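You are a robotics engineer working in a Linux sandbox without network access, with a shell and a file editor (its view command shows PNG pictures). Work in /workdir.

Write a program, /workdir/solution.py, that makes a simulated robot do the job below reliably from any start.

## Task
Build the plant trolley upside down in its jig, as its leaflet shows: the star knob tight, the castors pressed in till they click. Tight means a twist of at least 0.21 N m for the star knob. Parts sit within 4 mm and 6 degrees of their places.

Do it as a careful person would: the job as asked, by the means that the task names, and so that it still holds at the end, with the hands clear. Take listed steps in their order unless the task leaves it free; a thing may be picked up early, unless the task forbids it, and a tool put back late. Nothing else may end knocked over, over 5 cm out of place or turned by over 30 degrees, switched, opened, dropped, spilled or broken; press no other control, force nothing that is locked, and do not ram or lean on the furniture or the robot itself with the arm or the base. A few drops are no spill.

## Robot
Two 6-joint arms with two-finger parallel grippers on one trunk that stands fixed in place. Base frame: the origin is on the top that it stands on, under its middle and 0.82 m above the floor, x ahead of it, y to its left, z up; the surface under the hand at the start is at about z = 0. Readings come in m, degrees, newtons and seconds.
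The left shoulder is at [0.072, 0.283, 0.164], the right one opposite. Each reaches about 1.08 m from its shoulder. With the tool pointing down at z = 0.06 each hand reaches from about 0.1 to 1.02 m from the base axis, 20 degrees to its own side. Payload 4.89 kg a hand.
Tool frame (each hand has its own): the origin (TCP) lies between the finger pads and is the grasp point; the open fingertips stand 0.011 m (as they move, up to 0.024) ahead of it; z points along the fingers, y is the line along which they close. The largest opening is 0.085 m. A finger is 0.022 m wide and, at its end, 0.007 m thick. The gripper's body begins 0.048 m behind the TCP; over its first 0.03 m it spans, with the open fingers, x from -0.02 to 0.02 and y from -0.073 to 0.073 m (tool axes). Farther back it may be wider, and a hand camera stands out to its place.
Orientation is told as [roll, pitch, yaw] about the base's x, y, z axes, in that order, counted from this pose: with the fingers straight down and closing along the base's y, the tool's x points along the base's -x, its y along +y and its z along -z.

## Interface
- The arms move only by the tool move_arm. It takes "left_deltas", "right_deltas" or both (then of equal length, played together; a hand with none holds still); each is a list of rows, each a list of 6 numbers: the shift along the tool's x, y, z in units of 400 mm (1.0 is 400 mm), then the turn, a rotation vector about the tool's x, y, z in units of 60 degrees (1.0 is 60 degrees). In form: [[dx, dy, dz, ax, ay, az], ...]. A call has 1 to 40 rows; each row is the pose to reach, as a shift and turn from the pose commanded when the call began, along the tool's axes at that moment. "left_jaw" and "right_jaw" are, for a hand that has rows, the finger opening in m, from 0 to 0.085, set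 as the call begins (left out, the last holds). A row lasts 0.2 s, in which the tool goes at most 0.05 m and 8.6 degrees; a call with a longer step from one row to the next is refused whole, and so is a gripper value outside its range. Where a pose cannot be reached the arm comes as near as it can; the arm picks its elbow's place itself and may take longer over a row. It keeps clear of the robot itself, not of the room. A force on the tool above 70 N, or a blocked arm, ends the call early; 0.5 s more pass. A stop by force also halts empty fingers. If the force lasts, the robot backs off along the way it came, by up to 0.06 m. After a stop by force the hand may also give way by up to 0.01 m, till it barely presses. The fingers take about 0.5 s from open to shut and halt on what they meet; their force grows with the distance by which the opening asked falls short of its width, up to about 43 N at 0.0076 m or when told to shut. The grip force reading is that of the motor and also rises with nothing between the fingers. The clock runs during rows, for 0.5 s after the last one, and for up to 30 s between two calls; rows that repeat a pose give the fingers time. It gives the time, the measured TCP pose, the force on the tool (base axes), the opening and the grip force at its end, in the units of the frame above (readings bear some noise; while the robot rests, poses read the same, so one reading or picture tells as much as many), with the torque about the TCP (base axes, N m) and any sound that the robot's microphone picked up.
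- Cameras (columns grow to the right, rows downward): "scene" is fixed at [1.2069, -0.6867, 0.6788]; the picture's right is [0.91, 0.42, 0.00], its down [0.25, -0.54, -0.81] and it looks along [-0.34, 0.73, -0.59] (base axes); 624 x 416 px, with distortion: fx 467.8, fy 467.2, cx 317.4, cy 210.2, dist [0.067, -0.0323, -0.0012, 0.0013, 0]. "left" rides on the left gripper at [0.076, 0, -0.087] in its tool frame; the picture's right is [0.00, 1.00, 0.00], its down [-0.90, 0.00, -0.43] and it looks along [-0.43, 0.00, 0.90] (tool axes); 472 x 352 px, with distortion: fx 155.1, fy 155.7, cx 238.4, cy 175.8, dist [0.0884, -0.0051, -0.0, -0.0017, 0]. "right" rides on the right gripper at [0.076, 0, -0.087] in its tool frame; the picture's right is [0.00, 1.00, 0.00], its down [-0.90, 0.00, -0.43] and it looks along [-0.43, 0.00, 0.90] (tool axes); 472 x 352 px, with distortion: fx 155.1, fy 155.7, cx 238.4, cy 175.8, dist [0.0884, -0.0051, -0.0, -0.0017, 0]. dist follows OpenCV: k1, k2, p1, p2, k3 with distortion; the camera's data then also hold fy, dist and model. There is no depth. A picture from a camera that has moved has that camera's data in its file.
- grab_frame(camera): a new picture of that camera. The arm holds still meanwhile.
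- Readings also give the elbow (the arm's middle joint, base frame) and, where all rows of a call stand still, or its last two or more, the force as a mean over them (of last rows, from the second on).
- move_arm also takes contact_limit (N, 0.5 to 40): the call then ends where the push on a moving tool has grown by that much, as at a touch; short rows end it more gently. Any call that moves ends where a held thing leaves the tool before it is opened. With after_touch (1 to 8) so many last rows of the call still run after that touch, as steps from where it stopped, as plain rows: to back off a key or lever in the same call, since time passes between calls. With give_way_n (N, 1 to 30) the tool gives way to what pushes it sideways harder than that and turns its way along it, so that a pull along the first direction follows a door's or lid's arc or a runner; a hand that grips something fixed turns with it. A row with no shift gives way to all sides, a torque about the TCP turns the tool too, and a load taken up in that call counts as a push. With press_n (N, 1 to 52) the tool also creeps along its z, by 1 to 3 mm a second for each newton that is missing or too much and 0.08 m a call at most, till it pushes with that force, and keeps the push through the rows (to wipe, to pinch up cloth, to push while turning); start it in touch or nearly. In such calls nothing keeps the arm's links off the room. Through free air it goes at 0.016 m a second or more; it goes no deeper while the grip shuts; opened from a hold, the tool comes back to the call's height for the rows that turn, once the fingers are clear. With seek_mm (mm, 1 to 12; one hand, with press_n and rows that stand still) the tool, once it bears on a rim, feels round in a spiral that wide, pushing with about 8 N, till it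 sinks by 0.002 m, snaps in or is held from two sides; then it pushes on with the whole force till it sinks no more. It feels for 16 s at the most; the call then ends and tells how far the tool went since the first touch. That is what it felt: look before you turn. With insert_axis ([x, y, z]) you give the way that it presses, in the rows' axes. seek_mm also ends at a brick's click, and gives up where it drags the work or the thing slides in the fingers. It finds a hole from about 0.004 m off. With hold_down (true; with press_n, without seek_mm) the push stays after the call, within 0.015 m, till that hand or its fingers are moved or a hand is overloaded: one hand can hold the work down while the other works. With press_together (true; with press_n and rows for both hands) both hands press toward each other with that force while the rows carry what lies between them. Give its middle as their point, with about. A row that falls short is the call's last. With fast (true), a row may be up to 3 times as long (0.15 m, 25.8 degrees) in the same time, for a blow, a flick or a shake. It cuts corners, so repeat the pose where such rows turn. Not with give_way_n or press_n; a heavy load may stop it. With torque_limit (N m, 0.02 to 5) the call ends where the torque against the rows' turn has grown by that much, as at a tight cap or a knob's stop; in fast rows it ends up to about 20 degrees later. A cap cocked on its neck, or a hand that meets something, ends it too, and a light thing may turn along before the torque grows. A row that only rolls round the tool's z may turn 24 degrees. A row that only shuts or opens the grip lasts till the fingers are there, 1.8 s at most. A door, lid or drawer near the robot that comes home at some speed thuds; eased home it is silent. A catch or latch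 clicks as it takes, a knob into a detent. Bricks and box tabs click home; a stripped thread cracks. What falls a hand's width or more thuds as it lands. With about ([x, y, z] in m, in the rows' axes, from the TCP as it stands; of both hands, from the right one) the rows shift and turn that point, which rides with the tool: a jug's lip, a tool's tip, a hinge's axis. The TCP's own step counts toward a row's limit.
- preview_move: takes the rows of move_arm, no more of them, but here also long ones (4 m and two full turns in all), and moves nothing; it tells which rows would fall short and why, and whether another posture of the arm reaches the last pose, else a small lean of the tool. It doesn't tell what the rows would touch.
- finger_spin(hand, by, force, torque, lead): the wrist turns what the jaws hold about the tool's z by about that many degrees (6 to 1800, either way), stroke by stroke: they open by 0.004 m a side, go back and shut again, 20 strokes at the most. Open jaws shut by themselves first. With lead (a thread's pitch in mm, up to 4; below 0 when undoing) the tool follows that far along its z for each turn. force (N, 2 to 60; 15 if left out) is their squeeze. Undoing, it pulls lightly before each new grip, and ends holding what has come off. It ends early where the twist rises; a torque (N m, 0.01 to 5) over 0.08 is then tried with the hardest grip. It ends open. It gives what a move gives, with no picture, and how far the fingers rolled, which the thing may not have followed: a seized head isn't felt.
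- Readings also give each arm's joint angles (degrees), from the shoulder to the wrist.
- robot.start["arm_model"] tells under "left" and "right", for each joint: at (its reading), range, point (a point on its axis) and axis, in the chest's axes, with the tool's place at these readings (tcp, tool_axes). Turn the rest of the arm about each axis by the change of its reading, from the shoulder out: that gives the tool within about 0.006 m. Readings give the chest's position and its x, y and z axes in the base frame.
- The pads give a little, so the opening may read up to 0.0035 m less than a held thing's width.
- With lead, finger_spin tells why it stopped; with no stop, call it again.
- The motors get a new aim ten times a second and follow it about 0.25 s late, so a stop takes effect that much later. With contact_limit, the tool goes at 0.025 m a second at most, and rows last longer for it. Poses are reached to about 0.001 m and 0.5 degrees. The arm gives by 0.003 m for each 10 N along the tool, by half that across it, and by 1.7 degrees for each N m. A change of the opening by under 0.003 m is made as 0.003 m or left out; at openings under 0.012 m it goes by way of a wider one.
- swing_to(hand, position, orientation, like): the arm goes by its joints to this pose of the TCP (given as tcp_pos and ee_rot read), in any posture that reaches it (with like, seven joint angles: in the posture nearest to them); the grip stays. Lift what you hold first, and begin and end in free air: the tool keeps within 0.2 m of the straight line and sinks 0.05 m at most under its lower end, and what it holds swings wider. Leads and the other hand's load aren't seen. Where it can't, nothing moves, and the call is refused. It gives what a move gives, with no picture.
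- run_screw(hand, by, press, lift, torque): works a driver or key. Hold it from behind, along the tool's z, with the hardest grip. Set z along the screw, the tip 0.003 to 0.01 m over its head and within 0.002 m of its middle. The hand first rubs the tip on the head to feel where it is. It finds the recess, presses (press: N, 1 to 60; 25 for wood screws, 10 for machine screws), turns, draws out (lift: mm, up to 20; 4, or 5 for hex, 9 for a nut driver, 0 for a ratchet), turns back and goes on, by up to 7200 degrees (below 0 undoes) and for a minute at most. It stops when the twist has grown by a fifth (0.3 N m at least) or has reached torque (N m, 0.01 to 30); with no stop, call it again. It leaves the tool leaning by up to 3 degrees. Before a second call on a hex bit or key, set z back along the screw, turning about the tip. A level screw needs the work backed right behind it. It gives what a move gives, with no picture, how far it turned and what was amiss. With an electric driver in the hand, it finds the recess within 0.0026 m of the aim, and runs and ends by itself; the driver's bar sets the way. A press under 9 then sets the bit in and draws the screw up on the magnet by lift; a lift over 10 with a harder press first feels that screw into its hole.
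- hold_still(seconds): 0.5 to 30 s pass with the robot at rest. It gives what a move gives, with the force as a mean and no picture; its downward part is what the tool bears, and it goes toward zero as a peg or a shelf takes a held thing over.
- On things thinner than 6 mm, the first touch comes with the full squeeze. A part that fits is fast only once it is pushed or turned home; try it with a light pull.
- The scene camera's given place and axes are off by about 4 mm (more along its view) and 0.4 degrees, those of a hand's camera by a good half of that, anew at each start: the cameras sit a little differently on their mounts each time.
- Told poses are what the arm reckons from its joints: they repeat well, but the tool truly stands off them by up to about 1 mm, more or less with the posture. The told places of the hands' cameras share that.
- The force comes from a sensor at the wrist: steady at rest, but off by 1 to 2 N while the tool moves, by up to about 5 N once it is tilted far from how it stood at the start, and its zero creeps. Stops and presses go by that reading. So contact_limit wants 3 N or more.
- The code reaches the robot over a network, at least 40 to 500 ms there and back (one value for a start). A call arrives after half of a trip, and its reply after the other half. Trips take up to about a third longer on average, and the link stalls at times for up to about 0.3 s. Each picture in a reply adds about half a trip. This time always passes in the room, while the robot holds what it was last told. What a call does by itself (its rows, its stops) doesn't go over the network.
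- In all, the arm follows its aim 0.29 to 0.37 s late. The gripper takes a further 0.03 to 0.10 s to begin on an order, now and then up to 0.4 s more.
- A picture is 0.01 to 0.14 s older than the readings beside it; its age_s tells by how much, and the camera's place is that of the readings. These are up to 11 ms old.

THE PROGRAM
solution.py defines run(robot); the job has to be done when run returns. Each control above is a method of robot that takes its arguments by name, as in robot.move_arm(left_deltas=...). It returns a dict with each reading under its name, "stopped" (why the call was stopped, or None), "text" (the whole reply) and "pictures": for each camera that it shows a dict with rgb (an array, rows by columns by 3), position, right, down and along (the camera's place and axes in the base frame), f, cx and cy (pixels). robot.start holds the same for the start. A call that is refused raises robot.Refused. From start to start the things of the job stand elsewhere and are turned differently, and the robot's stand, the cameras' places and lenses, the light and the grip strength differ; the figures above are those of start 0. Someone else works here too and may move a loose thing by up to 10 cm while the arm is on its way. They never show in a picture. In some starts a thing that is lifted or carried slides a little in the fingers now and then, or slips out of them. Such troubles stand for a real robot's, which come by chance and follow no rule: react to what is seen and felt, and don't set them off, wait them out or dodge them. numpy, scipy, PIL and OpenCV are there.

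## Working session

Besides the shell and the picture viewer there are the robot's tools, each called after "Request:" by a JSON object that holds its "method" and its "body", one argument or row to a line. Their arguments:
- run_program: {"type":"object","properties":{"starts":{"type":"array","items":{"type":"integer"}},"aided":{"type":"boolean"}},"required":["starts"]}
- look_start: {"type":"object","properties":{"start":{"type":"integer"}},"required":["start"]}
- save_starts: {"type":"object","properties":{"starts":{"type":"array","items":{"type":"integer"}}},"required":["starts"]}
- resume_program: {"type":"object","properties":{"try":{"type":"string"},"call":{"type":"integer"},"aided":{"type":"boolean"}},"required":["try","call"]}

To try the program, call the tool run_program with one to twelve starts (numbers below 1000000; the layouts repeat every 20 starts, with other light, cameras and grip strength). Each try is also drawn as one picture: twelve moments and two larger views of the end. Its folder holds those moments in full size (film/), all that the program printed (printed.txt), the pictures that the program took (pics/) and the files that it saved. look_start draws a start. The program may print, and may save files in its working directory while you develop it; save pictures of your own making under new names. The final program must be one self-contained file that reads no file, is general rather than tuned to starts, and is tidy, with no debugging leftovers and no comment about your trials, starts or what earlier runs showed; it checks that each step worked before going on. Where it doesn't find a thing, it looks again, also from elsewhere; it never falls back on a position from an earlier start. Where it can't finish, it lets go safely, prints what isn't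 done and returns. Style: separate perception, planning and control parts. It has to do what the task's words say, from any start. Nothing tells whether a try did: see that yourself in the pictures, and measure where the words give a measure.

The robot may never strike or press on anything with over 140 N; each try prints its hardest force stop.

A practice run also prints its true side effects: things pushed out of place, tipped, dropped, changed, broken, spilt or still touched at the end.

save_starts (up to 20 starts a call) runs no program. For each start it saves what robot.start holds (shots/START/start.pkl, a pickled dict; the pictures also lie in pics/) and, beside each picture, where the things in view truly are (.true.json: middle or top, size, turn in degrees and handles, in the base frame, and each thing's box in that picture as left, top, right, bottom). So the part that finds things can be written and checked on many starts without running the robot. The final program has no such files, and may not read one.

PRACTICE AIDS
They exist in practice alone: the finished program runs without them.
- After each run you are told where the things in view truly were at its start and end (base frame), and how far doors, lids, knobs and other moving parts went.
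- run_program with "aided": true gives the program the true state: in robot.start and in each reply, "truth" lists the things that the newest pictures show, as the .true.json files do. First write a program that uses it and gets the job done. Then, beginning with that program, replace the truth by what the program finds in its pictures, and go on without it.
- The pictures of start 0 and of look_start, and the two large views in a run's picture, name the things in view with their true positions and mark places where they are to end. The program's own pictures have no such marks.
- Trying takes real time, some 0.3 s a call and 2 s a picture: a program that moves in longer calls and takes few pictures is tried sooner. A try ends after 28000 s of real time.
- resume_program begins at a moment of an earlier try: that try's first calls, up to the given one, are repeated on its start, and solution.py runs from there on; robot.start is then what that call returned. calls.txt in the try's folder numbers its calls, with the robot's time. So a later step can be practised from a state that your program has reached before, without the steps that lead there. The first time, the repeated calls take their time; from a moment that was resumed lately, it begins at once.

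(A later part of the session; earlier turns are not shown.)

```bash
cd /workdir; ls; wc -l src/*.py; cat build.sh; cat src/0_head.py
```

```text
__pycache__
build.sh
dev
pics
runs
shots
solution.py
src
start0
   473 src/0_head.py
   624 src/1_perception.py
   368 src/2_planning.py
   187 src/3_control.py
   356 src/4_job.py
  2008 total
#!/bin/bash
# ./build.sh [tail files...]
cd /workdir; cat src/[0-9]_*.py "$@" > solution.py; python3 -m py_compile solution.py && wc -l solution.py
"""Builds the plant trolley upside down in its jig.

The file has five parts: geometry, the kit's shapes, perception, planning and control.
The job at its end strings them together. Lengths are in m, angles in degrees, forces in N,
and a pose is a 4 x 4 matrix in the robot's base frame.
"""
import contextlib
import copy
import functools
import itertools
from dataclasses import dataclass, field, replace

import cv2
import numpy as np
from scipy.optimize import least_squares
from scipy.spatial import ConvexHull, KDTree
from scipy.spatial.transform import Rotation


# ======================================================================================
# Geometry
# ======================================================================================

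UP = np.array([0.0, 0.0, 1.0])
FINGERS_DOWN = np.diag([-1.0, 1.0, -1.0, 1.0])
inverse = np.linalg.inv
length = np.linalg.norm


def frame(x=0.0, y=0.0, z=0.0, yaw=0.0, pitch=0.0, roll=0.0):
    pose = np.eye(4)
    pose[:3, :3] = Rotation.from_euler('xyz', [roll, pitch, yaw], degrees=True).as_matrix()
    pose[:3, 3] = x, y, z
    return pose


def place(pose):
    return pose[..., :3, 3]


def heading(pose):
    return np.degrees(np.arctan2(pose[1, 0], pose[0, 0]))


def tilt(pose):
    return np.degrees(np.arccos(np.clip(pose[2, 2], -1, 1)))


def attitude(pose):
    """Roll and pitch."""
    x, y, z = pose[2, :3]
    return tuple(np.degrees([np.arctan2(y, z), np.arctan2(-x, np.hypot(y, z))]))


def shifted(pose, shift):
    moved = pose.copy()
    moved[..., :3, 3] += shift
    return moved


def twisted(pose, twist):
    """The pose moved by a shift and a rotation vector along its own axes; for many twists, many poses."""
    twist = np.asarray(twist, float)
    step = np.tile(np.eye(4), twist.shape[:-1] + (1, 1))
    step[..., :3, :3] = Rotation.from_rotvec(twist[..., 3:]).as_matrix()
    step[..., :3, 3] = twist[..., :3]
    return pose @ step


def turned(pose, turns):
    return pose @ np.array([frame(yaw=turn) for turn in turns])


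def twist_between(first, second):
    step = inverse(first) @ second
    return np.r_[place(step), Rotation.from_matrix(step[:3, :3]).as_rotvec()]


def carried(pose, points):
    """Points given in a pose's own axes, in the axes of its parent."""
    return np.asarray(points) @ np.swapaxes(pose[..., :3, :3], -1, -2) + place(pose)[..., None, :]


def unit(vectors):
    return vectors / np.maximum(length(vectors, axis=-1, keepdims=True), 1e-12)


def wrapped(angle):
    return (angle + 180) % 360 - 180


def circle(radius, z=0.0, x=0.0, y=0.0, count=32):
    angles = np.linspace(0, 2 * np.pi, count, endpoint=False)
    return np.c_[x + radius * np.cos(angles), y + radius * np.sin(angles), np.full(count, z)]


def cylinder(radius, low, high, x=0.0, y=0.0):
    return np.vstack([circle(radius, low, x, y), circle(radius, high, x, y)])


def cuboid(low, high, steps=(2, 2, 2)):
    return np.array(list(itertools.product(*map(np.linspace, low, high, steps))))


def level_grid(half, pitch):
    """Rows and columns of points that fill a level rectangle round the origin."""
    xs, ys = (np.arange(-extent, extent, pitch) for extent in half[:2])
    return np.stack(np.meshgrid(xs, ys, [0.0], indexing='ij'), axis=-1)[:, :, 0]


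def crosses(points, eye, planes, grow=0.0, nearest=0.0):
    """Which lines of sight from points to an eye pass through a convex solid."""
    outside = points @ planes[:, :3].T + planes[:, 3] - grow
    rate = (eye - points) @ planes[:, :3].T
    at = -outside / np.where(np.abs(rate) < 1e-12, 1e-12, rate)
    enters = np.where(rate < -1e-12, at, -np.inf).max(axis=1)
    leaves = np.where(rate >= -1e-12, at, np.inf).min(axis=1)
    return np.maximum(enters, nearest) < np.minimum(leaves, 1.0)


def all_round(count):
    """Directions spread evenly over a sphere."""
    z, angles = np.linspace(-1, 1, count), np.arange(count) * np.pi * (3 - np.sqrt(5))
    return np.c_[np.sqrt(1 - z * z) * np.cos(angles), np.sqrt(1 - z * z) * np.sin(angles), z]


@dataclass
class Box:
    pose: np.ndarray
    half: np.ndarray

    @staticmethod
    def around(pose, low, high):
        low, high = np.array(low), np.array(high)
        return Box(pose @ frame(*(low + high) / 2), (high - low) / 2)

    def distance(self, points):
        beyond = np.abs((points - place(self.pose)) @ self.pose[:3, :3]) - self.half
        return length(np.maximum(beyond, 0), axis=-1) + np.minimum(beyond.max(axis=-1), 0)


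# ======================================================================================
# The kit and the gripper
# ======================================================================================

# Colour directions in which a shape stands out from what surrounds it.
GREENER = (-0.5, 1.0, -0.5)
REDDER = (0.9, 0.2, -0.4)
BLUER = (-0.7, 0.0, 0.7)
LIGHTER = (0.58, 0.58, 0.58)
DARKER = (-0.58, -0.58, -0.58)
ANY = (0.0, 0.0, 0.0)


class Piece:
    """A convex solid or a flat mark of a part: its stuff, and the contrast that its outline shows."""

    def __init__(self, cloud, stuff=None, contrast=None, hole=False):
        self.cloud, self.stuff, self.contrast, self.hole = np.asarray(cloud, float), stuff, contrast, hole
        _, extents, axes = np.linalg.svd(self.cloud - self.cloud[0], full_matrices=False)
        self.solid, self.normal = extents[2] > 1e-6, axes[2]
        self.planes = np.unique(ConvexHull(self.cloud).equations.round(7), axis=0) if self.solid else None


def surface_points(pieces, count=4000):
    """Points spread over the outside of a part's solids, with their normals and the stuff at each."""
    solids = [piece for piece in pieces if piece.solid]
    hulls = [ConvexHull(piece.cloud) for piece in solids]
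    corners = np.vstack([hull.points[hull.simplices] for hull in hulls])
    areas = length(np.cross(corners[:, 1] - corners[:, 0], corners[:, 2] - corners[:, 0]), axis=1)
    faces = np.searchsorted(np.cumsum(areas), (np.arange(count) + 0.5) / count * areas.sum())
    points = np.einsum('ij,ijk->ik', np.random.default_rng(0).dirichlet(np.ones(3), count), corners[faces])
    normals = np.vstack([hull.equations[:, :3] for hull in hulls])[faces]
    stuffs = np.concatenate([[piece.stuff] * hull.nsimplex for piece, hull in zip(solids, hulls)])[faces]
    bare = np.all([((points + 1e-4 * normals) @ piece.planes[:, :3].T + piece.planes[:, 3]).max(axis=1) > 0
                   for piece in solids], axis=0)
    return points[bare], normals[bare], stuffs[bare]


class Appearance:
    """A few points of a part's surface, and how much area each of them shows to an eye in any direction."""

    DIRECTIONS = all_round(400)

    def __init__(self, pieces, count=260):
        points, normals, stuffs = surface_points(pieces)
        chosen, gaps = [], np.full(len(points), np.inf)
        for _ in range(count):
            chosen.append(gaps.argmax())
            gaps = np.minimum(gaps, length(points - points[chosen[-1]], axis=1))
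        shares = np.bincount(KDTree(points[chosen]).query(points)[1], minlength=count) / len(points)
        self.points, self.stuffs, normals = points[chosen], stuffs[chosen], normals[chosen]
        self.areas = 4 * shares * np.maximum(self.DIRECTIONS @ normals.T, 0)
        for piece in pieces:
            if piece.solid:
                self.areas *= [~crosses(self.points + 0.0005 * normals, eye, piece.planes) for eye in self.DIRECTIONS]
            elif piece.hole:
                away = self.points - piece.cloud.mean(axis=0)
                in_hole = (length(away, axis=1) < np.ptp(piece.cloud[:, 0]) / 2) & (np.abs(away[:, 2]) < 1e-4)
                self.areas[:, in_hole] *= -1


@dataclass(eq=False)
class Kind:
    """A kind of part. Its origin lies on its axis, and z points up when it is fitted."""
    name: str
    pieces: list
    turns: tuple = (0,)         # turns about z that leave it the same
    count: int = 1
    stands: float = 0.0         # height of the origin over the board as the kit is laid out
    droop: float = 0.0          # how far it leans as it is laid out
    patches: tuple = ()         # what gives it away: a stuff, how large a patch of it shows, and at what z
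    width: float = 0.0          # between the finger pads, which close along its y
    grasps: tuple = ()          # where the fingers may end: along x, and their lowest corner's depth under the origin
    bite: float = 1.0           # how far over that corner the pads may first meet it
    pinches: tuple = ()         # ways to take it lying: a frame between the pads, with y across them, and the width
    rests: tuple = ((0, 0),)    # roll and pitch at which it can be left on the board
    tumbles: float = 170.0      # how far it tips over when it falls
    travel: float = 0.0         # from first meeting its seat to sitting in it
    slack: float = 0.0025       # how far over its seat it may be let go

    def __post_init__(self):
        self.cloud = np.vstack([piece.cloud for piece in self.pieces])
        self.low, self.high = self.cloud.min(axis=0), self.cloud.max(axis=0)
        self.middle = (self.low + self.high) / 2

    def appearance(self):
        return Appearance(self.pieces)

    def whole(self):
        """The same kind, known by all its edges and not just those that show best when it is upright."""
        pieces = [Piece(piece.cloud, piece.stuff, piece.contrast or ANY, piece.hole) for piece in self.pieces]
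        return replace(self, pieces=pieces)

    def edges(self, pose):
        return self if pose[2, 2] > 0.97 else self.whole


ROUND = tuple(range(0, 360, 15))
BOARD_THICKNESS = 0.012
BEAM_HEIGHT = 0.024
BOLT_HEIGHT = 0.011             # over the beams' top
HOLE_PITCH = 0.115              # from the bolt to each castor hole
HOLE_RADIUS = 0.0077
AXLE = (0.015, 0.0, 0.0263)     # of a castor's wheels
TYRE_RADIUS, TYRE_GAP = 0.020, 0.021
JIG_BLOCKS = ((0, 0, 0.153, 0.019), (-0.059, 0, 0.012, 0.032), (0.059, 0, 0.012, 0.032))   # middles and half sizes
LEAFLET_SLOPE = 59.0
BOARD_COLOUR = (140, 163, 180)


def slab(low, high, stuff, contrast):
    """A block, known by its top face."""
    return [Piece(cuboid(low, high, (15, 5, 2)), stuff), Piece(cuboid(high, low, (2, 2, 1)), stuff, contrast)]


def beam_pieces():
    holes = [Piece(circle(HOLE_RADIUS, x=x), 'wood', LIGHTER, hole=True) for x in (-HOLE_PITCH, HOLE_PITCH)]
    return holes + slab((-0.14, -0.022, -BEAM_HEIGHT), (0.14, 0.022, 0), 'wood', REDDER)


def washer_pieces():
    hole = [Piece(circle(0.0043, z), 'steel', ANY, hole=True) for z in (0, -0.003)]
    return hole + [Piece(cylinder(0.015, -0.003, 0), 'steel'), Piece(circle(0.015), 'steel', ANY)]


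def knob_pieces():
    lobes = [cylinder(0.0048, -0.009, 0, x, y) for y, x, _ in circle(0.0124, count=5)]
    core = [cylinder(0.0132, -0.009, 0), cylinder(0.008, -0.021, -0.009)]
    bore = Piece(circle(0.003, -0.021), 'green', GREENER, hole=True)
    return [Piece(cloud, 'green', GREENER) for cloud in lobes + core] + [bore]


def guard_pieces():
    top = cuboid((-0.022, -0.0255, -0.003), (0.0295, 0.0255, 0))
    sides = [cuboid((-0.022, 0.0225, -0.018), (0.0295, 0.0255, -0.003)) * (1, side, 1) for side in (1, -1)]
    end = cuboid((0.0255, -0.0225, -0.018), (0.0295, 0.0225, -0.003))
    return ([Piece(cloud, 'green') for cloud in [top, end] + sides] + [Piece(top[top[:, 2] == 0], 'green', GREENER)]
            + [Piece(circle(HOLE_RADIUS, z), 'green', GREENER, hole=True) for z in (0, -0.003)])


def socket_pieces():
    bore = [Piece(circle(0.0047, z), 'white', ANY, hole=True) for z in (0, -0.026)]
    return bore + [Piece(cylinder(0.011, -0.006, 0), 'white'), Piece(cylinder(0.007, -0.026, -0.006), 'white'),
                   Piece(circle(0.011), 'white', ANY)]


def castor_pieces():
    tyre = np.vstack([cylinder(TYRE_RADIUS, 0.0112, 0.0172), cylinder(0.0192, 0.0105, 0.018)])
    fork, tail = (carried(frame(0.0292, 0, 0.0265, pitch=-10.6), cuboid((back, -0.0066, -0.0076), (0, 0.0066, 0.0076)))
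                  for back in (-0.028, -0.002))
    pieces = [Piece(cylinder(0.0085, 0.0015, 0.0245), 'dark', DARKER), Piece(fork, 'dark'), Piece(tail, 'dark', DARKER),
              Piece(cylinder(0.008, 0, 0.0015), 'steel'),
              Piece(np.vstack([cylinder(0.0036, -0.018, 0), circle(0.002, -0.020)]), 'steel')]
    for side in (frame(*AXLE, roll=roll) for roll in (90, -90)):
        pieces += [Piece(carried(side, tyre), 'tyre', ANY),
                   Piece(carried(side, cylinder(0.0143, 0.018, 0.019)), 'dark'),
                   Piece(carried(side, circle(0.0143, 0.019)), 'dark', DARKER)]
    return pieces


BOARD = Kind('board', slab((-0.155, -0.43, -BOARD_THICKNESS), (0.155, 0.43, 0), None, BLUER))
LEAFLET = Kind('leaflet', slab((-0.309, -0.21, -0.003), (0, 0.21, 0), None, ANY))
LABEL = Kind('label', slab((-0.009, -0.066, -0.001), (0.009, 0.066, 0), 'white', None))
HOLE = Kind('hole', [Piece(circle(HOLE_RADIUS), None, LIGHTER, hole=True)], ROUND,
            stands=BEAM_HEIGHT, patches=(('shade', 0.015, 0),))
STUDDED_BEAM = Kind('studded beam', beam_pieces(), (0, 180), stands=BEAM_HEIGHT)
CROSS_BEAM = Kind('cross beam', beam_pieces() + [Piece(circle(0.004), 'wood', LIGHTER, hole=True)], (0, 180),
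                  stands=BEAM_HEIGHT, width=0.044, grasps=((-0.047, 0.019), (0.047, 0.019)), travel=BEAM_HEIGHT,
                  pinches=((frame(x=0.047, z=-0.012), 0.044),), tumbles=8.0)
WASHER = Kind('washer', washer_pieces(), ROUND, stands=0.015, patches=(('steel', 0.03, 0),),
              width=0.030, grasps=((0, 0.0058), (0, 0.0036)), bite=0.0028, travel=BOLT_HEIGHT, slack=0.005,
              pinches=((frame(z=-0.0015), 0.030), (frame(x=0.009, z=-0.0015, roll=90), 0.003)), tumbles=25.0)
KNOB = Kind('star knob', knob_pieces(), tuple(range(0, 360, 72)), stands=0.021, patches=(('green', 0.032, -0.005),),
            width=0.033, grasps=((0, 0.012),), travel=0.008,
            pinches=((frame(y=0.002, z=-0.0065, yaw=90), 0.033), (frame(z=-0.016, yaw=90), 0.016),
                     (frame(z=-0.0105, roll=90), 0.021)),
            rests=((0, 0), (60, 0), (85, 0), (180, 0)))
GUARD = Kind('end guard', guard_pieces(), count=4, stands=0.018, patches=(('green', 0.06, -0.008),),
             width=0.051, grasps=((0.003, 0.012), (-0.006, 0.011), (-0.011, 0.009)), bite=0.005, travel=0.015,
             pinches=((frame(x=0.004, z=-0.009), 0.051), (frame(x=0.004, z=-0.002, yaw=90), 0.0515)),
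             rests=((0, 0), (90, 0), (-90, 0), (0, 90), (180, 0)))
SOCKET = Kind('socket', socket_pieces(), ROUND, count=4, stands=0.028,
              patches=(('shade', 0.01, -0.002), ('white', 0.026, -0.004)),
              width=0.022, grasps=((0, 0.0085), (0, 0.0055)), bite=0.0025, travel=0.020, slack=0.004,
              pinches=((frame(z=-0.004), 0.022), (frame(z=-0.018), 0.014), (frame(z=-0.013, roll=90), 0.026)),
              rests=((0, 0), (0, 79), (0, 100), (0, 180)))
CASTOR = Kind('castor', castor_pieces(), count=4, stands=0.0235, droop=2.0, patches=(('dark', 0.04, 0.024),),
              width=0.038, grasps=((0.009, -0.014),), travel=0.020, slack=0.005,
              pinches=((frame(*AXLE), 0.038),
                       *((frame(*AXLE, pitch=pitch) @ frame(y=side * 0.0145, yaw=90), 0.040)
                         for pitch in range(0, 180, 45) for side in (1, -1))),
              rests=((0, -52), (0, 88), (90, 0), (-90, 0)))
LOOSE_KINDS = (CROSS_BEAM, WASHER, KNOB, GUARD, SOCKET, CASTOR)
FASTENED_KINDS = (KNOB, CASTOR)
# What a kind is laid out on: half its width, how far it goes on past the last part, and its top from the parts' origin.
RACKS = ((CASTOR, 0.019, 0.025, -0.0015), (SOCKET, 0.0175, 0.021, -0.0115), (WASHER, 0.008, 0.008, -0.003))

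PAD_WIDTH = 0.022
FULL_OPENING = 0.085
CAMERA_IN_TOOL = frame(0.076, 0.0, -0.087, pitch=-25.6) @ frame(yaw=90)


def fingertip_reach(opening):
    """How far the fingertips stand ahead of the TCP."""
    return np.interp(opening, [0.022, 0.03, 0.044, 0.055, 0.07, 0.085], [0.0243, 0.0237, 0.0223, 0.0206, 0.0165, 0.011])


def gripper_pieces(opening):
    """The gripper as its camera sees it, in the tool's axes."""
    tip, gap = fingertip_reach(opening), opening / 2
    pad = cuboid((-0.011, gap + 0.001, tip - 0.037), (0.011, gap + 0.008, tip))
    root = cuboid((-0.014, gap, tip - 0.048), (0.014, gap + 0.026, tip - 0.038))
    back = np.vstack([root, cuboid((-0.007, gap + 0.005, tip - 0.012), (0.007, gap + 0.014, tip - 0.011))])
    link = np.vstack([root, cuboid((-0.02, 0.01, -0.07), (0.02, 0.07, -0.06))])
    clouds = [cloud * (1, side, 1) for cloud in (pad, back, link) for side in (1, -1)]
    return [Piece(cloud) for cloud in clouds + [cuboid((-0.022, -0.07, -0.09), (0.022, 0.07, -0.05))]]


@dataclass(eq=False)
class Part:
    kind: Kind
    pose: np.ndarray
    fitted: bool = False
    lost: bool = False          # its pose is only where it was last known to be
    astray: bool = False        # it has left its place in the kit
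    fast: bool = False          # it has clicked in or been screwed tight
    seat: 'Seat' = None         # that it was fitted into
    failed: list = field(default_factory=list)      # tool poses at which it could not be taken

    @property
    def box(self):
        return Box.around(self.pose, self.kind.low, self.kind.high)

    @property
    def cloud(self):
        return carried(self.pose, self.kind.cloud)

    @property
    def middle(self):
        return place(self.box.pose)


@dataclass(eq=False)
class Seat:
    """Where a part belongs, or may wait: a pose on the part that carries it."""
    kind: Kind
    base: Part
    offset: np.ndarray
    final: bool = True

    @property
    def pose(self):
        return self.base.pose @ self.offset

    @property
    def turns(self):
        """The turns about z at which a part may be put there."""
        return ROUND if self.kind is KNOB and self.final else self.kind.turns

    def turned(self, turn):
        return replace(self, offset=self.offset @ frame(yaw=turn))

    def holds(self, part, leeway=0.0035):
        """Whether a part is in this seat. A knob or a castor may have some way to go yet."""
        misses = np.array([twist_between(pose, part.pose) for pose in turned(self.pose, self.turns)])
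        if part.fast:
            return length(misses[0, :3]) < 0.008
        way_to_go = {KNOB: 0.013, CASTOR: 0.005}.get(self.kind, 0.002)
        near = length(misses[0, :2]) < leeway and -0.003 < misses[0, 2] < way_to_go
        return near and np.degrees(length(misses[:, 3:], axis=1).min()) < (9 if self.turns is ROUND else 4)


@dataclass
class Load:
    """A part in a gripper, with its pose in the tool's axes and its width between the pads."""
    part: Part
    hold: np.ndarray
    width: float
    match: float = 0.0          # how well a picture bore that pose out when it was taken
    doubts: int = 0             # from 2 on it is not fitted from this hold, from 4 on it is put down anywhere


def fixture(pose, low, high):
    return Part(Kind('fixture', slab(low, high, 'wood', None)), pose, fitted=True)


@dataclass
class World:
    """What is known of the bench."""
    board: Part
    leaflet: Part
    parts: list = field(default_factory=list)
    fixtures: list = field(default_factory=list)

    @property
    def floor(self):
        return place(self.board.pose)[2]

    def ground(self, points):
        """The height of the board or the table under these points."""
        local = carried(inverse(self.board.pose), points)
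        return self.floor - BOARD_THICKNESS * (np.abs(local[..., :2]) > BOARD.high[:2]).any(axis=-1)

    def all(self, kind):
        return [part for part in self.parts if part.kind is kind]

    def loose(self, kind):
        return [part for part in self.all(kind) if not part.fitted]

    def things(self, without=None):
        return [part for part in self.parts if part is not without and not part.lost] + self.fixtures + [self.leaflet]

    def near(self, point, without=None):
        return [thing for thing in self.things(without) if thing.box.distance(point) < 0.15]

    def add_fixtures(self):
        """Notes the racks, the washer's post and the jig's blocks, from the parts that they hold."""
        across, along = self.board.pose[:3, :2].T
        for kind, half, margin, top in RACKS:
            rest = sorted(self.all(kind), key=lambda part: place(part.pose) @ along)
            while rest:
                first = place(rest[0].pose)
                row = [part for part in rest if abs((place(part.pose) - first) @ across) < half]
                rest = [part for part in rest if part not in row]
                span = (place(row[-1].pose) - first) @ along
                self.fixtures.append(fixture(frame(*first, heading(self.board.pose)),
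                                             (-half, -margin, -kind.stands), (half, span + margin, top)))
        for beam, (x, y, half_x, half_y) in itertools.product(self.all(STUDDED_BEAM), JIG_BLOCKS):
            foot = beam.pose @ frame(x, y, -BEAM_HEIGHT)
            self.fixtures.append(fixture(foot, (-half_x, -half_y, 0), (half_x, half_y, 0.010)))
```

```bash
cd /workdir; cat src/4_job.py
```

```text
# ======================================================================================
# The job
# ======================================================================================

ROUNDS = 24                     # moves and mishaps that one part may take
KNOB_TORQUE, KNOB_LEAD = 0.32, 1.0
MOST_PRESS = 46.0
FROM_ABOVE = (-0.04, 0.0, -0.18)        # the tool's offsets from a point that its camera is to show
FROM_NEAR = (-0.04, 0.0, -0.1)
FROM_ASIDE = (0.02, 0.0, -0.075)
THREE_SIDES = (110, 0, -110)


def find_bench(robot, hands):
    """The kit's board and its leaflet, from the scene camera."""
    picture = robot.start['pictures']['scene']
    for _ in range(3):
        view = View.of_scene(picture)
        board = find_board(view)
        if board:
            view.balance(board)
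            leaflet = find_leaflet(view, board)
            if leaflet:
                return World(board, leaflet)
        for hand in hands.values():
            hand.glide(shifted(hand.aim, (0, 0.05 * np.sign(place(hand.aim)[1]), 0.06)))
        picture = robot.grab_frame(camera='scene')['pictures']['scene']
    raise Stuck('the kit and its leaflet were not found')


class Scout:
    """Finds the kit's parts at the start, and again whenever one is not where it was."""

    def __init__(self, station):
        self.station, self.planner, self.world = station, station.planner, station.world

    def scan(self, stations, across):
        """Pictures along the board, looking one way on the way out and the other on the way back."""
        points = list(carried(self.world.board.pose, [(across, along, 0.0) for along in stations]))
        return [view for yaw, way in ((90, 1), (-90, -1)) for point in points[::way]
                for view in self.station.views_of(point, [yaw], FROM_ABOVE)]

    def further_views(self, first=None):
        """One set of pictures after another: round a first point if one is given, then along the board's two sides."""
        if first is not None:
            yield self.station.views_of(first, (90, -90), FROM_ABOVE)
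        for across in (0.04, -0.07):
            yield self.scan((-0.36, -0.2, 0.0, 0.2, 0.36), across)

    def calibrate(self, side, views, marks):
        """Finds how a hand's camera sits, by looking at holes from three sides till the sightings agree."""
        points = sorted((place(pose) for _, pose in marks),
                        key=lambda point: self.planner.viewpoints(side, point, THREE_SIDES, FROM_NEAR)[1])
        for point in points[:3]:
            views += self.station.views_of(point, THREE_SIDES, FROM_NEAR, [side])
            self.station.mounts[side], sightings, scatter = calibrate(views, marks)
            if sightings >= 8 and scatter < 0.35:
                break

    def take_stock(self, views):
        """Adds the parts that the pictures show to the list. Tells whether the kit is complete."""
        world = self.world
        for kind in LOOSE_KINDS:
            for pose, match in find_parts(views, kind, world):
                along = abs(pose[:3, 0] @ world.board.pose[:3, 1]) > 0.95
                in_jig = kind is CROSS_BEAM and along and length((place(pose) - place(world.board.pose))[:2]) < 0.03
                part = Part(STUDDED_BEAM if in_jig else kind, pose, fitted=in_jig)
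                room = all(other.box.distance(part.middle) > 0.005 for other in world.parts)
                room &= all(label.box.distance(part.middle) > 0.03 for label in world.fixtures)
                if room and match > SURE_MATCH - 0.05 and len(world.all(part.kind)) < kind.count:
                    world.parts.append(part)
        return all(len(world.all(kind)) == kind.count for kind in LOOSE_KINDS + (STUDDED_BEAM,))

    def survey(self):
        world = self.world
        views = self.scan((-0.3, -0.1, 0.1, 0.3), -0.02)
        marks = find_marks(views, world)
        if not marks:
            raise Stuck('no part of the kit was found')
        for side in SIDES[::-1]:
            self.calibrate(side, [view for view in views if view.side == side], marks)
        sight_board(views, world.board)
        sight_leaflet(views, world.leaflet)
        world.fixtures = find_labels(views, world.board)
        complete = self.take_stock(views) or any(map(self.take_stock, self.further_views()))
        if not (complete or world.all(STUDDED_BEAM)):
            raise Stuck('the studded beam was not found in its jig')
        world.add_fixtures()
        world.parts += [Part(kind, shifted(world.board.pose, 0.1 * UP), lost=True)
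                        for kind in LOOSE_KINDS for _ in range(kind.count - len(world.all(kind)))]

    def study(self, part, spot):
        """Looks closely at a spot from three sides. Tells whether the part is there, and notes how it lies."""
        views = self.station.views_of(spot, THREE_SIDES, FROM_ASIDE)
        if len(views) < 2:
            views += self.station.views_of(spot, (60, 170, -60), FROM_NEAR)
        for point in stray_spots(views, part.kind, self.world, spot, 0.025)[:1]:
            pose, match = find_tumbled(views, part.kind, point, self.world)
            if borne_out(part.kind, pose, match):
                part.pose, part.lost, part.astray = pose, False, True
        return not part.lost

    def search(self, part):
        """Looks for a part: where it last was, then round that place, then all over the board."""
        last, tried = part.middle, []
        if last[2] < self.world.floor + 0.06 and self.study(part, last):
            return
        for views in self.further_views(np.r_[last[:2], self.world.floor]):
            spots = stray_spots(views, part.kind, self.world, last, 0.25)
            for spot in [spot for spot in spots if all(length((spot - other)[:2]) > 0.015 for other in tried)][:4]:
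                tried.append(spot)
                if self.study(part, spot):
                    return
        raise Stuck(f'the {part.kind.name} was not found')


class Fitter:
    """Brings parts into their seats one move at a time, planning anew after each."""

    def __init__(self, station, scout):
        self.station, self.scout, self.planner, self.world = station, scout, station.planner, station.world

    def take(self, transfer):
        """Looks at a part and grips it."""
        hand, part, width = self.station.hands[transfer.side], transfer.part, transfer.grip.width
        self.station.go(hand, look_pose(transfer.pick), width + FINGER_PLAY)
        if not sight(self.station.look(hand), part, self.world):
            part.lost = True
            part.failed.append(transfer.pick)
            raise Setback(f'the {part.kind.name} is not where it was')
        clear = way_out(transfer.pick, part, width)
        hand.glide(shifted(transfer.pick, clear))
        hand.creep(place(transfer.pick) - place(hand.aim))
        if (place(hand.pose) - place(transfer.pick)) @ unit(clear) > 0.0025 or not hand.grasp(width):
            part.lost = True
            part.failed.append(transfer.pick)
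            self.back_off(hand, part, width)
            raise Setback(f'the fingers missed the {part.kind.name}')
        part.failed.clear()
        hand.load, hand.clicks = Load(part, inverse(hand.pose) @ part.pose @ frame(yaw=transfer.turn), width), 0
        hand.load.hold, hand.load.match = find_gripped(self.station.look(hand), hand.pose, hand.load)
        return hand

    def lift(self, hand):
        part = hand.load.part
        part.pose, part.astray = hand.pose @ hand.load.hold, True
        rise = max(part.kind.travel + 0.015, self.world.floor + 0.045 - part.cloud[:, 2].min())
        hand.glide(shifted(hand.aim, rise * UP))

    def back_off(self, hand, part, width):
        """Opens the fingers and takes them clear of a part."""
        hand.relax()
        hand.set_fingers(width + FINGER_PLAY)
        hand.glide(shifted(hand.aim, way_out(hand.pose, part, width)))

    def let_go(self, hand):
        width, part = hand.load.width, hand.unload()
        self.back_off(hand, part, width)
        return part

    def put_down(self, hand):
        """Lowers the load onto whatever is under it and lets go."""
        hand.creep(-carried(hand.pose @ hand.load.hold, hand.load.part.kind.cloud)[:, 2].min() * UP)
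        return self.let_go(hand)

    def drag(self, part):
        """Draws a part that the fingers can't get round into the open."""
        way = self.planner.drag(part)
        if way is None:
            raise Stuck(f'the {part.kind.name} is out of reach')
        hand, pose, shift = self.station.hands[way[0]], *way[1:]
        self.station.go(hand, shifted(pose, 0.03 * UP), 0.0)
        part.lost = True
        part.failed.clear()
        if hand.creep(-0.045 * UP, 4.0):
            hand.wipe(shift)
        hand.glide(shifted(hand.aim, 0.04 * UP))

    def carry(self, hand, seat):
        """Carries the load near a seat and sees how it lies in the fingers. Gives the picture taken there."""
        load = hand.load
        self.station.go(hand, look_pose(seat.pose @ inverse(load.hold)))
        view = self.station.look(hand)
        before, load.hold = load.hold, find_held(view, hand.pose, load)
        load.part.pose = hand.pose @ load.hold
        if tilt(inverse(before) @ load.hold) > 4 or length(place(before) - place(load.hold)) > 0.007:
            load.doubts += 2 * (seat.kind is KNOB and seat.final)
            raise Setback(f'the {seat.kind.name} slid in the fingers')
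        return view

    def set_down(self, hand, seat):
        """Leaves the load on the board. Unless it stands upright there, it may roll and has to be found again."""
        self.carry(hand, seat)
        hand.glide(shifted(seat.pose @ inverse(hand.load.hold), 0.012 * UP))
        part = self.put_down(hand)
        if tilt(seat.pose) < 1:
            part.pose, part.lost = frame(*place(part.pose)[:2], place(seat.pose)[2], heading(part.pose)), False

    def insert(self, hand, seat):
        """Lowers the load into a seat: a guard a little outside and then home, a knob just onto its bolt."""
        load, kind, base = hand.load, seat.kind, seat.base
        seen = sight_seat(self.carry(hand, seat), seat, self.world)
        if seat.final and base.kind in (GUARD, SOCKET) and not (seen and base.seat.holds(base, 0.0045)):
            base.fitted, base.astray, base.lost, load.doubts = False, True, not seen, max(load.doubts, 2)
            raise Setback(f'the {base.kind.name} has left its seat')
        goal, outward = seat.pose @ inverse(load.hold), seat.pose[:3, 0]
        short = 0.0 if seat.final else 0.006
        for height in (0.012, 0.004):
            hand.glide(shifted(goal, 0.002 * outward * (kind is GUARD) + (kind.travel + height) * UP))
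        if kind is KNOB:
            hand.creep(-0.012 * UP)
            hand.seek(3)
        elif not hand.lower(place(goal)[2] + short, kind.slack - short / 2, 2 if kind is GUARD else 3):
            load.doubts += 1
            raise Setback(f'the {kind.name} did not go in')
        if kind is GUARD:
            hand.glide(shifted(hand.aim, 0.001 * UP))
            hand.creep(outward * ((place(goal) - place(hand.pose)) @ outward - 0.001), 6.0)
        elif kind is SOCKET:        # it has drawn its guard into line with the beam's hole
            base.pose = shifted(base.pose, (place(hand.pose) - place(goal)) * (1, 1, 0))

    def stamp(self, hand, castor):
        """Presses a castor home with the fingertips on its tyres. Tells whether it clicked."""
        axle = carried(castor.pose, [AXLE])[0]
        on_tyres = shifted(hand.aim, axle - place(hand.aim)) @ frame(z=-TYRE_RADIUS - fingertip_reach(TYRE_GAP))
        hand.glide(shifted(on_tyres, 0.01 * UP), jaw=TYRE_GAP)
        clicked = hand.creep(-0.018 * UP) and hand.press(MOST_PRESS + 8)
        hand.glide(shifted(on_tyres, 0.015 * UP))
        return clicked

    def finish(self, hand, seat, pose):
        """Makes the load fast in its seat if it needs that, lets go and checks that it is there."""
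        part, kind, look = hand.load.part, seat.kind, look_pose(pose @ inverse(hand.load.hold))
        if kind is KNOB:
            hand.unload()
            part.fast = hand.screw(KNOB_TORQUE, KNOB_LEAD)
            self.back_off(hand, part, kind.width)
        else:
            part.fast = kind is CASTOR and hand.press(MOST_PRESS)
            self.let_go(hand)
        part.pose = pose
        if kind is CASTOR and not part.fast:
            part.fast = self.stamp(hand, part)
        self.station.go(hand, look)
        in_place = sight(self.station.look(hand), part, self.world) and seat.holds(part)
        if not in_place or kind is KNOB and not part.fast:
            raise Setback(f'the {kind.name} does not seem to sit right')
        part.lost, part.fitted = False, True

    def fetch(self, seat):
        """Makes the next move with a part for a seat, with one that has gone astray first."""
        for part in self.world.parts:
            if part.lost:
                self.scout.search(part)
        parts = self.world.loose(seat.kind)
        parts = [part for part in parts if part.astray][:1] or parts
        part = parts[0]
        if seat.holds(part) and (part.fast or seat.kind not in FASTENED_KINDS):
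            part.fitted = True
        elif len(part.failed) > 2 or not (transfer := self.planner.transfer(parts, seat)):
            self.drag(part)
        elif seat.holds(part) and transfer.target.final:
            self.finish(self.take(transfer), seat, part.pose)
        else:
            hand = self.take(transfer)
            self.lift(hand)
            self.deliver(hand, transfer.target)

    def deliver(self, hand, seat):
        if seat is None:
            self.put_down(hand)
        elif seat.base is self.world.board:
            self.set_down(hand, seat)
        elif seat.final:
            self.insert(hand, seat)
            self.finish(hand, seat, seat.pose)
        else:
            self.insert(hand, seat)
            part = self.let_go(hand)
            part.pose, part.lost = shifted(seat.pose, 0.002 * UP), False

    def rise(self):
        for hand in self.station.hands.values():
            if hand.height < self.world.floor + 0.11:
                with contextlib.suppress(Setback):
                    hand.glide(shifted(hand.aim, 0.035 * UP))

    def install(self, seat):
        """Fills a seat. Gives the part that is in it."""
        parts = self.world.loose(seat.kind)
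        for _ in range(ROUNDS):
            try:
                hand = next((hand for hand in self.station.hands.values() if hand.load), None)
                if hand:
                    self.deliver(hand, self.planner.target(hand.side, hand.load, seat))
                elif not seat.base.fitted:
                    self.install(seat.base.seat)
                else:
                    self.fetch(seat)
            except Setback as setback:
                print(f'Trying again: {setback}.')
                self.rise()
            for part in parts:
                if part.fitted:
                    part.seat = seat
                    return part
        raise Stuck(f'the {seat.kind.name} could not be fitted')

    def withdraw(self):
        """Puts down what is still held and takes both hands clear."""
        for hand in sorted(self.station.hands.values(), key=lambda hand: hand in self.station.parked):
            with contextlib.suppress(Setback):
                if hand.load:
                    self.put_down(hand)
                self.station.park(hand)


def build(fitter, world):
    """The leaflet's steps, in their order."""
    studded = world.all(STUDDED_BEAM)[0]
    if studded.pose[:3, 0] @ world.board.pose[:3, 1] < 0:
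        studded.pose = studded.pose @ frame(yaw=180)
    cross = fitter.install(Seat(CROSS_BEAM, studded, frame(yaw=90)))
    if cross.pose[:3, 0] @ studded.pose[:3, 1] < 0:
        cross.pose = cross.pose @ frame(yaw=180)
    fitter.install(Seat(WASHER, studded, frame(z=0.003)))
    fitter.install(Seat(KNOB, studded, frame(z=0.024)))
    ends = [(cross, 180), (studded, 0), (cross, 0), (studded, 180)]
    guards = [fitter.install(Seat(GUARD, beam, frame(yaw=yaw) @ frame(x=HOLE_PITCH, z=0.003))) for beam, yaw in ends]
    sockets = [fitter.install(Seat(SOCKET, guard, frame(z=0.006))) for guard in guards]
    for socket, (beam, _) in zip(sockets, ends):
        fitter.install(Seat(CASTOR, socket, frame(yaw=heading(beam.pose) - heading(socket.pose))))


def report(parts):
    done = [part.kind for part in parts if part.fitted and (part.fast or part.kind not in FASTENED_KINDS)]
    left = [f'{kind.count - done.count(kind)} x {kind.name}' for kind in LOOSE_KINDS if done.count(kind) < kind.count]
    print('Not done: ' + ', '.join(left) + '.' if left else 'The trolley is built.')


def run(robot):
    hands = {side: Hand(robot, side) for side in SIDES}
    fitter = None
    try:
        world = find_bench(robot, hands)
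        station = Station(hands, Planner(robot.start, world))
        fitter = Fitter(station, Scout(station))
        fitter.scout.survey()
        build(fitter, world)
    except Exception as trouble:        # whatever it is, the hands still have to let go and withdraw
        print(f'Giving up: {trouble}.')
    if fitter:
        fitter.withdraw()
    report(fitter.world.parts if fitter else [])
```

```bash
cd /workdir; cat src/3_control.py
```

```text
# ======================================================================================
# Control
# ======================================================================================

MOST_ROWS = 20                  # in one call


class Setback(Exception):
    """A step went wrong in a way that another attempt may mend."""


class Stuck(Exception):
    """The job can't go on."""


class Hand:
    """One arm: keeps track of its commanded pose and offers guarded moves."""

    ROW_UNITS = np.r_[[0.4] * 3, [np.radians(60)] * 3]

    def __init__(self, robot, side):
        self.robot, self.side = robot, side
        self.load, self.clicks = None, 0
        self.read(robot.start)
        self.aim = self.pose.copy()

    def read(self, reply):
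        roll, pitch, yaw = reply[f'{self.side}_ee_rot']
        self.pose = frame(*reply[f'{self.side}_tcp_pos'], yaw, pitch, roll) @ FINGERS_DOWN
        self.force = np.array(reply[f'{self.side}_ft_force'])
        self.opening = reply[f'{self.side}_width']
        self.stopped = reply.get('stopped') or ''
        heard = ' '.join(line for line in reply.get('text', '').splitlines() if line.startswith('heard'))
        self.clicks += 'snap' in heard or 'click' in heard

    @property
    def height(self):
        return place(self.pose)[2]

    def command(self, poses, jaw=None, **options):
        """Plays rows through these poses. Tells whether they ran to their end."""
        rows = [(twist_between(self.aim, pose) / self.ROW_UNITS).tolist() for pose in poses]
        if jaw is not None:
            options[f'{self.side}_jaw'] = float(np.clip(jaw, 0, FULL_OPENING))
        self.read(self.robot.move_arm(**{f'{self.side}_deltas': rows}, **options))
        if 'line' in self.stopped:
            way = unit(place(poses[-1]) - place(self.aim))
            self.aim = shifted(self.aim, way * ((place(self.pose) - place(self.aim)) @ way))
        elif self.stopped or 'press_n' in options:
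            self.aim = self.pose.copy()
        else:
            self.aim = poses[-1].copy()
        if self.load and self.opening < self.load.width / 2:
            raise Setback(f'the {self.unload().kind.name} slipped out')
        return not self.stopped

    def unload(self):
        """Takes note that the load is no longer held, and that nothing is known yet of where it ends up."""
        part = self.load.part
        part.pose, part.lost, self.load = self.pose @ self.load.hold, True, None
        return part

    def travel(self, poses, jaw=None):
        """Follows a path through free air."""
        for first in range(0, len(poses), MOST_ROWS):
            if not self.command(poses[first:first + MOST_ROWS], jaw if first == 0 else None):
                raise Setback(f'the {self.side} hand was stopped on its way')
        miss = twist_between(self.aim, self.pose)
        if length(miss[:3]) > 0.006 or length(miss[3:]) > 0.05:
            self.aim = self.pose.copy()
            raise Setback(f'the {self.side} hand fell short')
        self.aim = twisted(self.aim, 0.3 * miss)

    def line(self, goal, step):
        twist = twist_between(self.aim, goal)
        count = int(np.ceil(max(length(twist[:3]) / step, np.degrees(length(twist[3:])) / 5, 1e-6)))
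        return np.array([twisted(self.aim, twist * (index + 1) / count) for index in range(count)])

    def glide(self, goal, step=0.02, jaw=None):
        """A short straight move through free air."""
        self.travel(self.line(goal, step), jaw)

    def creep(self, shift, limit=5.0):
        """A slow straight move, slowest at its end, that stops at a touch. Tells whether it touched."""
        to_go = np.r_[np.arange(0, 0.008, 0.0016), np.arange(0.008, length(shift), 0.004)][::-1]
        poses = [shifted(self.aim, shift - rest * unit(shift)) for rest in to_go if rest <= length(shift)]
        return not all(self.command(poses[first:first + MOST_ROWS], contact_limit=limit)
                       for first in range(0, len(poses), MOST_ROWS))

    def seek(self, reach):
        """Feels round on a rim for the way down, so many mm wide. Tells whether it found one."""
        return not self.command([self.aim] * 2, press_n=8, seek_mm=reach, insert_axis=(-self.aim[2, :3]).tolist())

    def lower(self, height, slack, reach):
        """Goes down to a height, feeling for the way in if it stops short. Tells whether it came within some slack."""
        def arrived():
            return self.clicks > 0 or self.height < height + slack

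        for _ in range(3):
            self.creep((height - 0.003 - self.height) * UP)
            over_rim = shifted(self.aim, 0.002 * UP)
            if not (arrived() or self.seek(reach) or arrived()):
                self.glide(over_rim)
                reach += 2
            elif arrived():
                return True
        return False

    def wipe(self, shift):
        """Slides the fingertips along, bearing down lightly."""
        self.command(self.line(shifted(self.aim, shift), 0.004), press_n=4, insert_axis=(-self.aim[2, :3]).tolist())

    def set_fingers(self, opening):
        self.command([self.aim] * 2, opening)

    def grasp(self, width):
        """Shuts the fingers softly, then hard. Tells whether they hold something of that width."""
        shut = self.command([self.aim] * 2, width - 0.002) and self.command([self.aim] * 2, 0.0)
        return shut and abs(self.opening - width) < 0.004

    def relax(self):
        """Takes the push off whatever the hand bears on."""
        if length(place(self.pose) - place(self.aim)) > 0.0012:
            self.command(self.line(shifted(self.aim, place(self.pose) - place(self.aim)), 0.006))

    def press(self, most):
        """Pushes straight down in small steps till something clicks. Tells whether it did."""
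        rest, start = self.force.copy(), self.height
        for _ in range(20):
            push = self.force - rest
            if self.clicks or push[2] > most or start - self.height > 0.008:
                break
            self.command([shifted(self.aim, np.r_[np.clip(push[:2] / 5000, -0.0015, 0.0015), -0.003])])
        return self.clicks > 0

    def screw(self, torque, lead):
        """Turns what is between the fingers till it is tight. Tells whether it became so."""
        for _ in range(6):
            self.read(self.robot.finger_spin(hand=self.side, by=1800, force=20, torque=torque, lead=lead))
            self.aim = self.pose.copy()
            if self.stopped:
                break
        return 'torque' in self.stopped

    def picture(self):
        return self.robot.grab_frame(camera=self.side)['pictures'][self.side]


class Station:
    """Both hands at the bench: takes each about while the other is out of its way, and lets them look."""

    def __init__(self, hands, planner):
        self.hands, self.planner, self.world = hands, planner, planner.world
        self.mounts = {side: np.zeros(6) for side in SIDES}
        self.parked = set()

    def go(self, hand, goal, opening=None):
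        for other in self.hands.values():
            if other is not hand:
                self.park(other)
        self.parked.discard(hand)
        widest = max(hand.opening, opening or 0.0)
        hand.travel(self.planner.route(hand.side, hand.aim, goal, widest, hand.load), opening)

    def park(self, hand):
        if hand not in self.parked:
            hand.travel(self.planner.route(hand.side, hand.aim, self.planner.park(hand.side), hand.opening, hand.load))
            self.parked.add(hand)

    def look(self, hand):
        view = View.of_hand(hand.picture(), hand.pose, hand.opening, self.mounts[hand.side], hand.side)
        view.balance(self.world.board)
        return view

    def views_of(self, point, yaws, offset, sides=SIDES):
        """Pictures of a point from several sides, by the hand that gets there best."""
        options = {side: self.planner.viewpoints(side, point, yaws, offset) for side in sides}
        hand, views = self.hands[min(sides, key=lambda side: options[side][1])], []
        for pose in options[hand.side][0]:
            try:
                self.go(hand, pose, FULL_OPENING)
            except Setback as setback:
                print(f'Looking from where the hand is: {setback}.')
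            views.append(self.look(hand))
        return views
```

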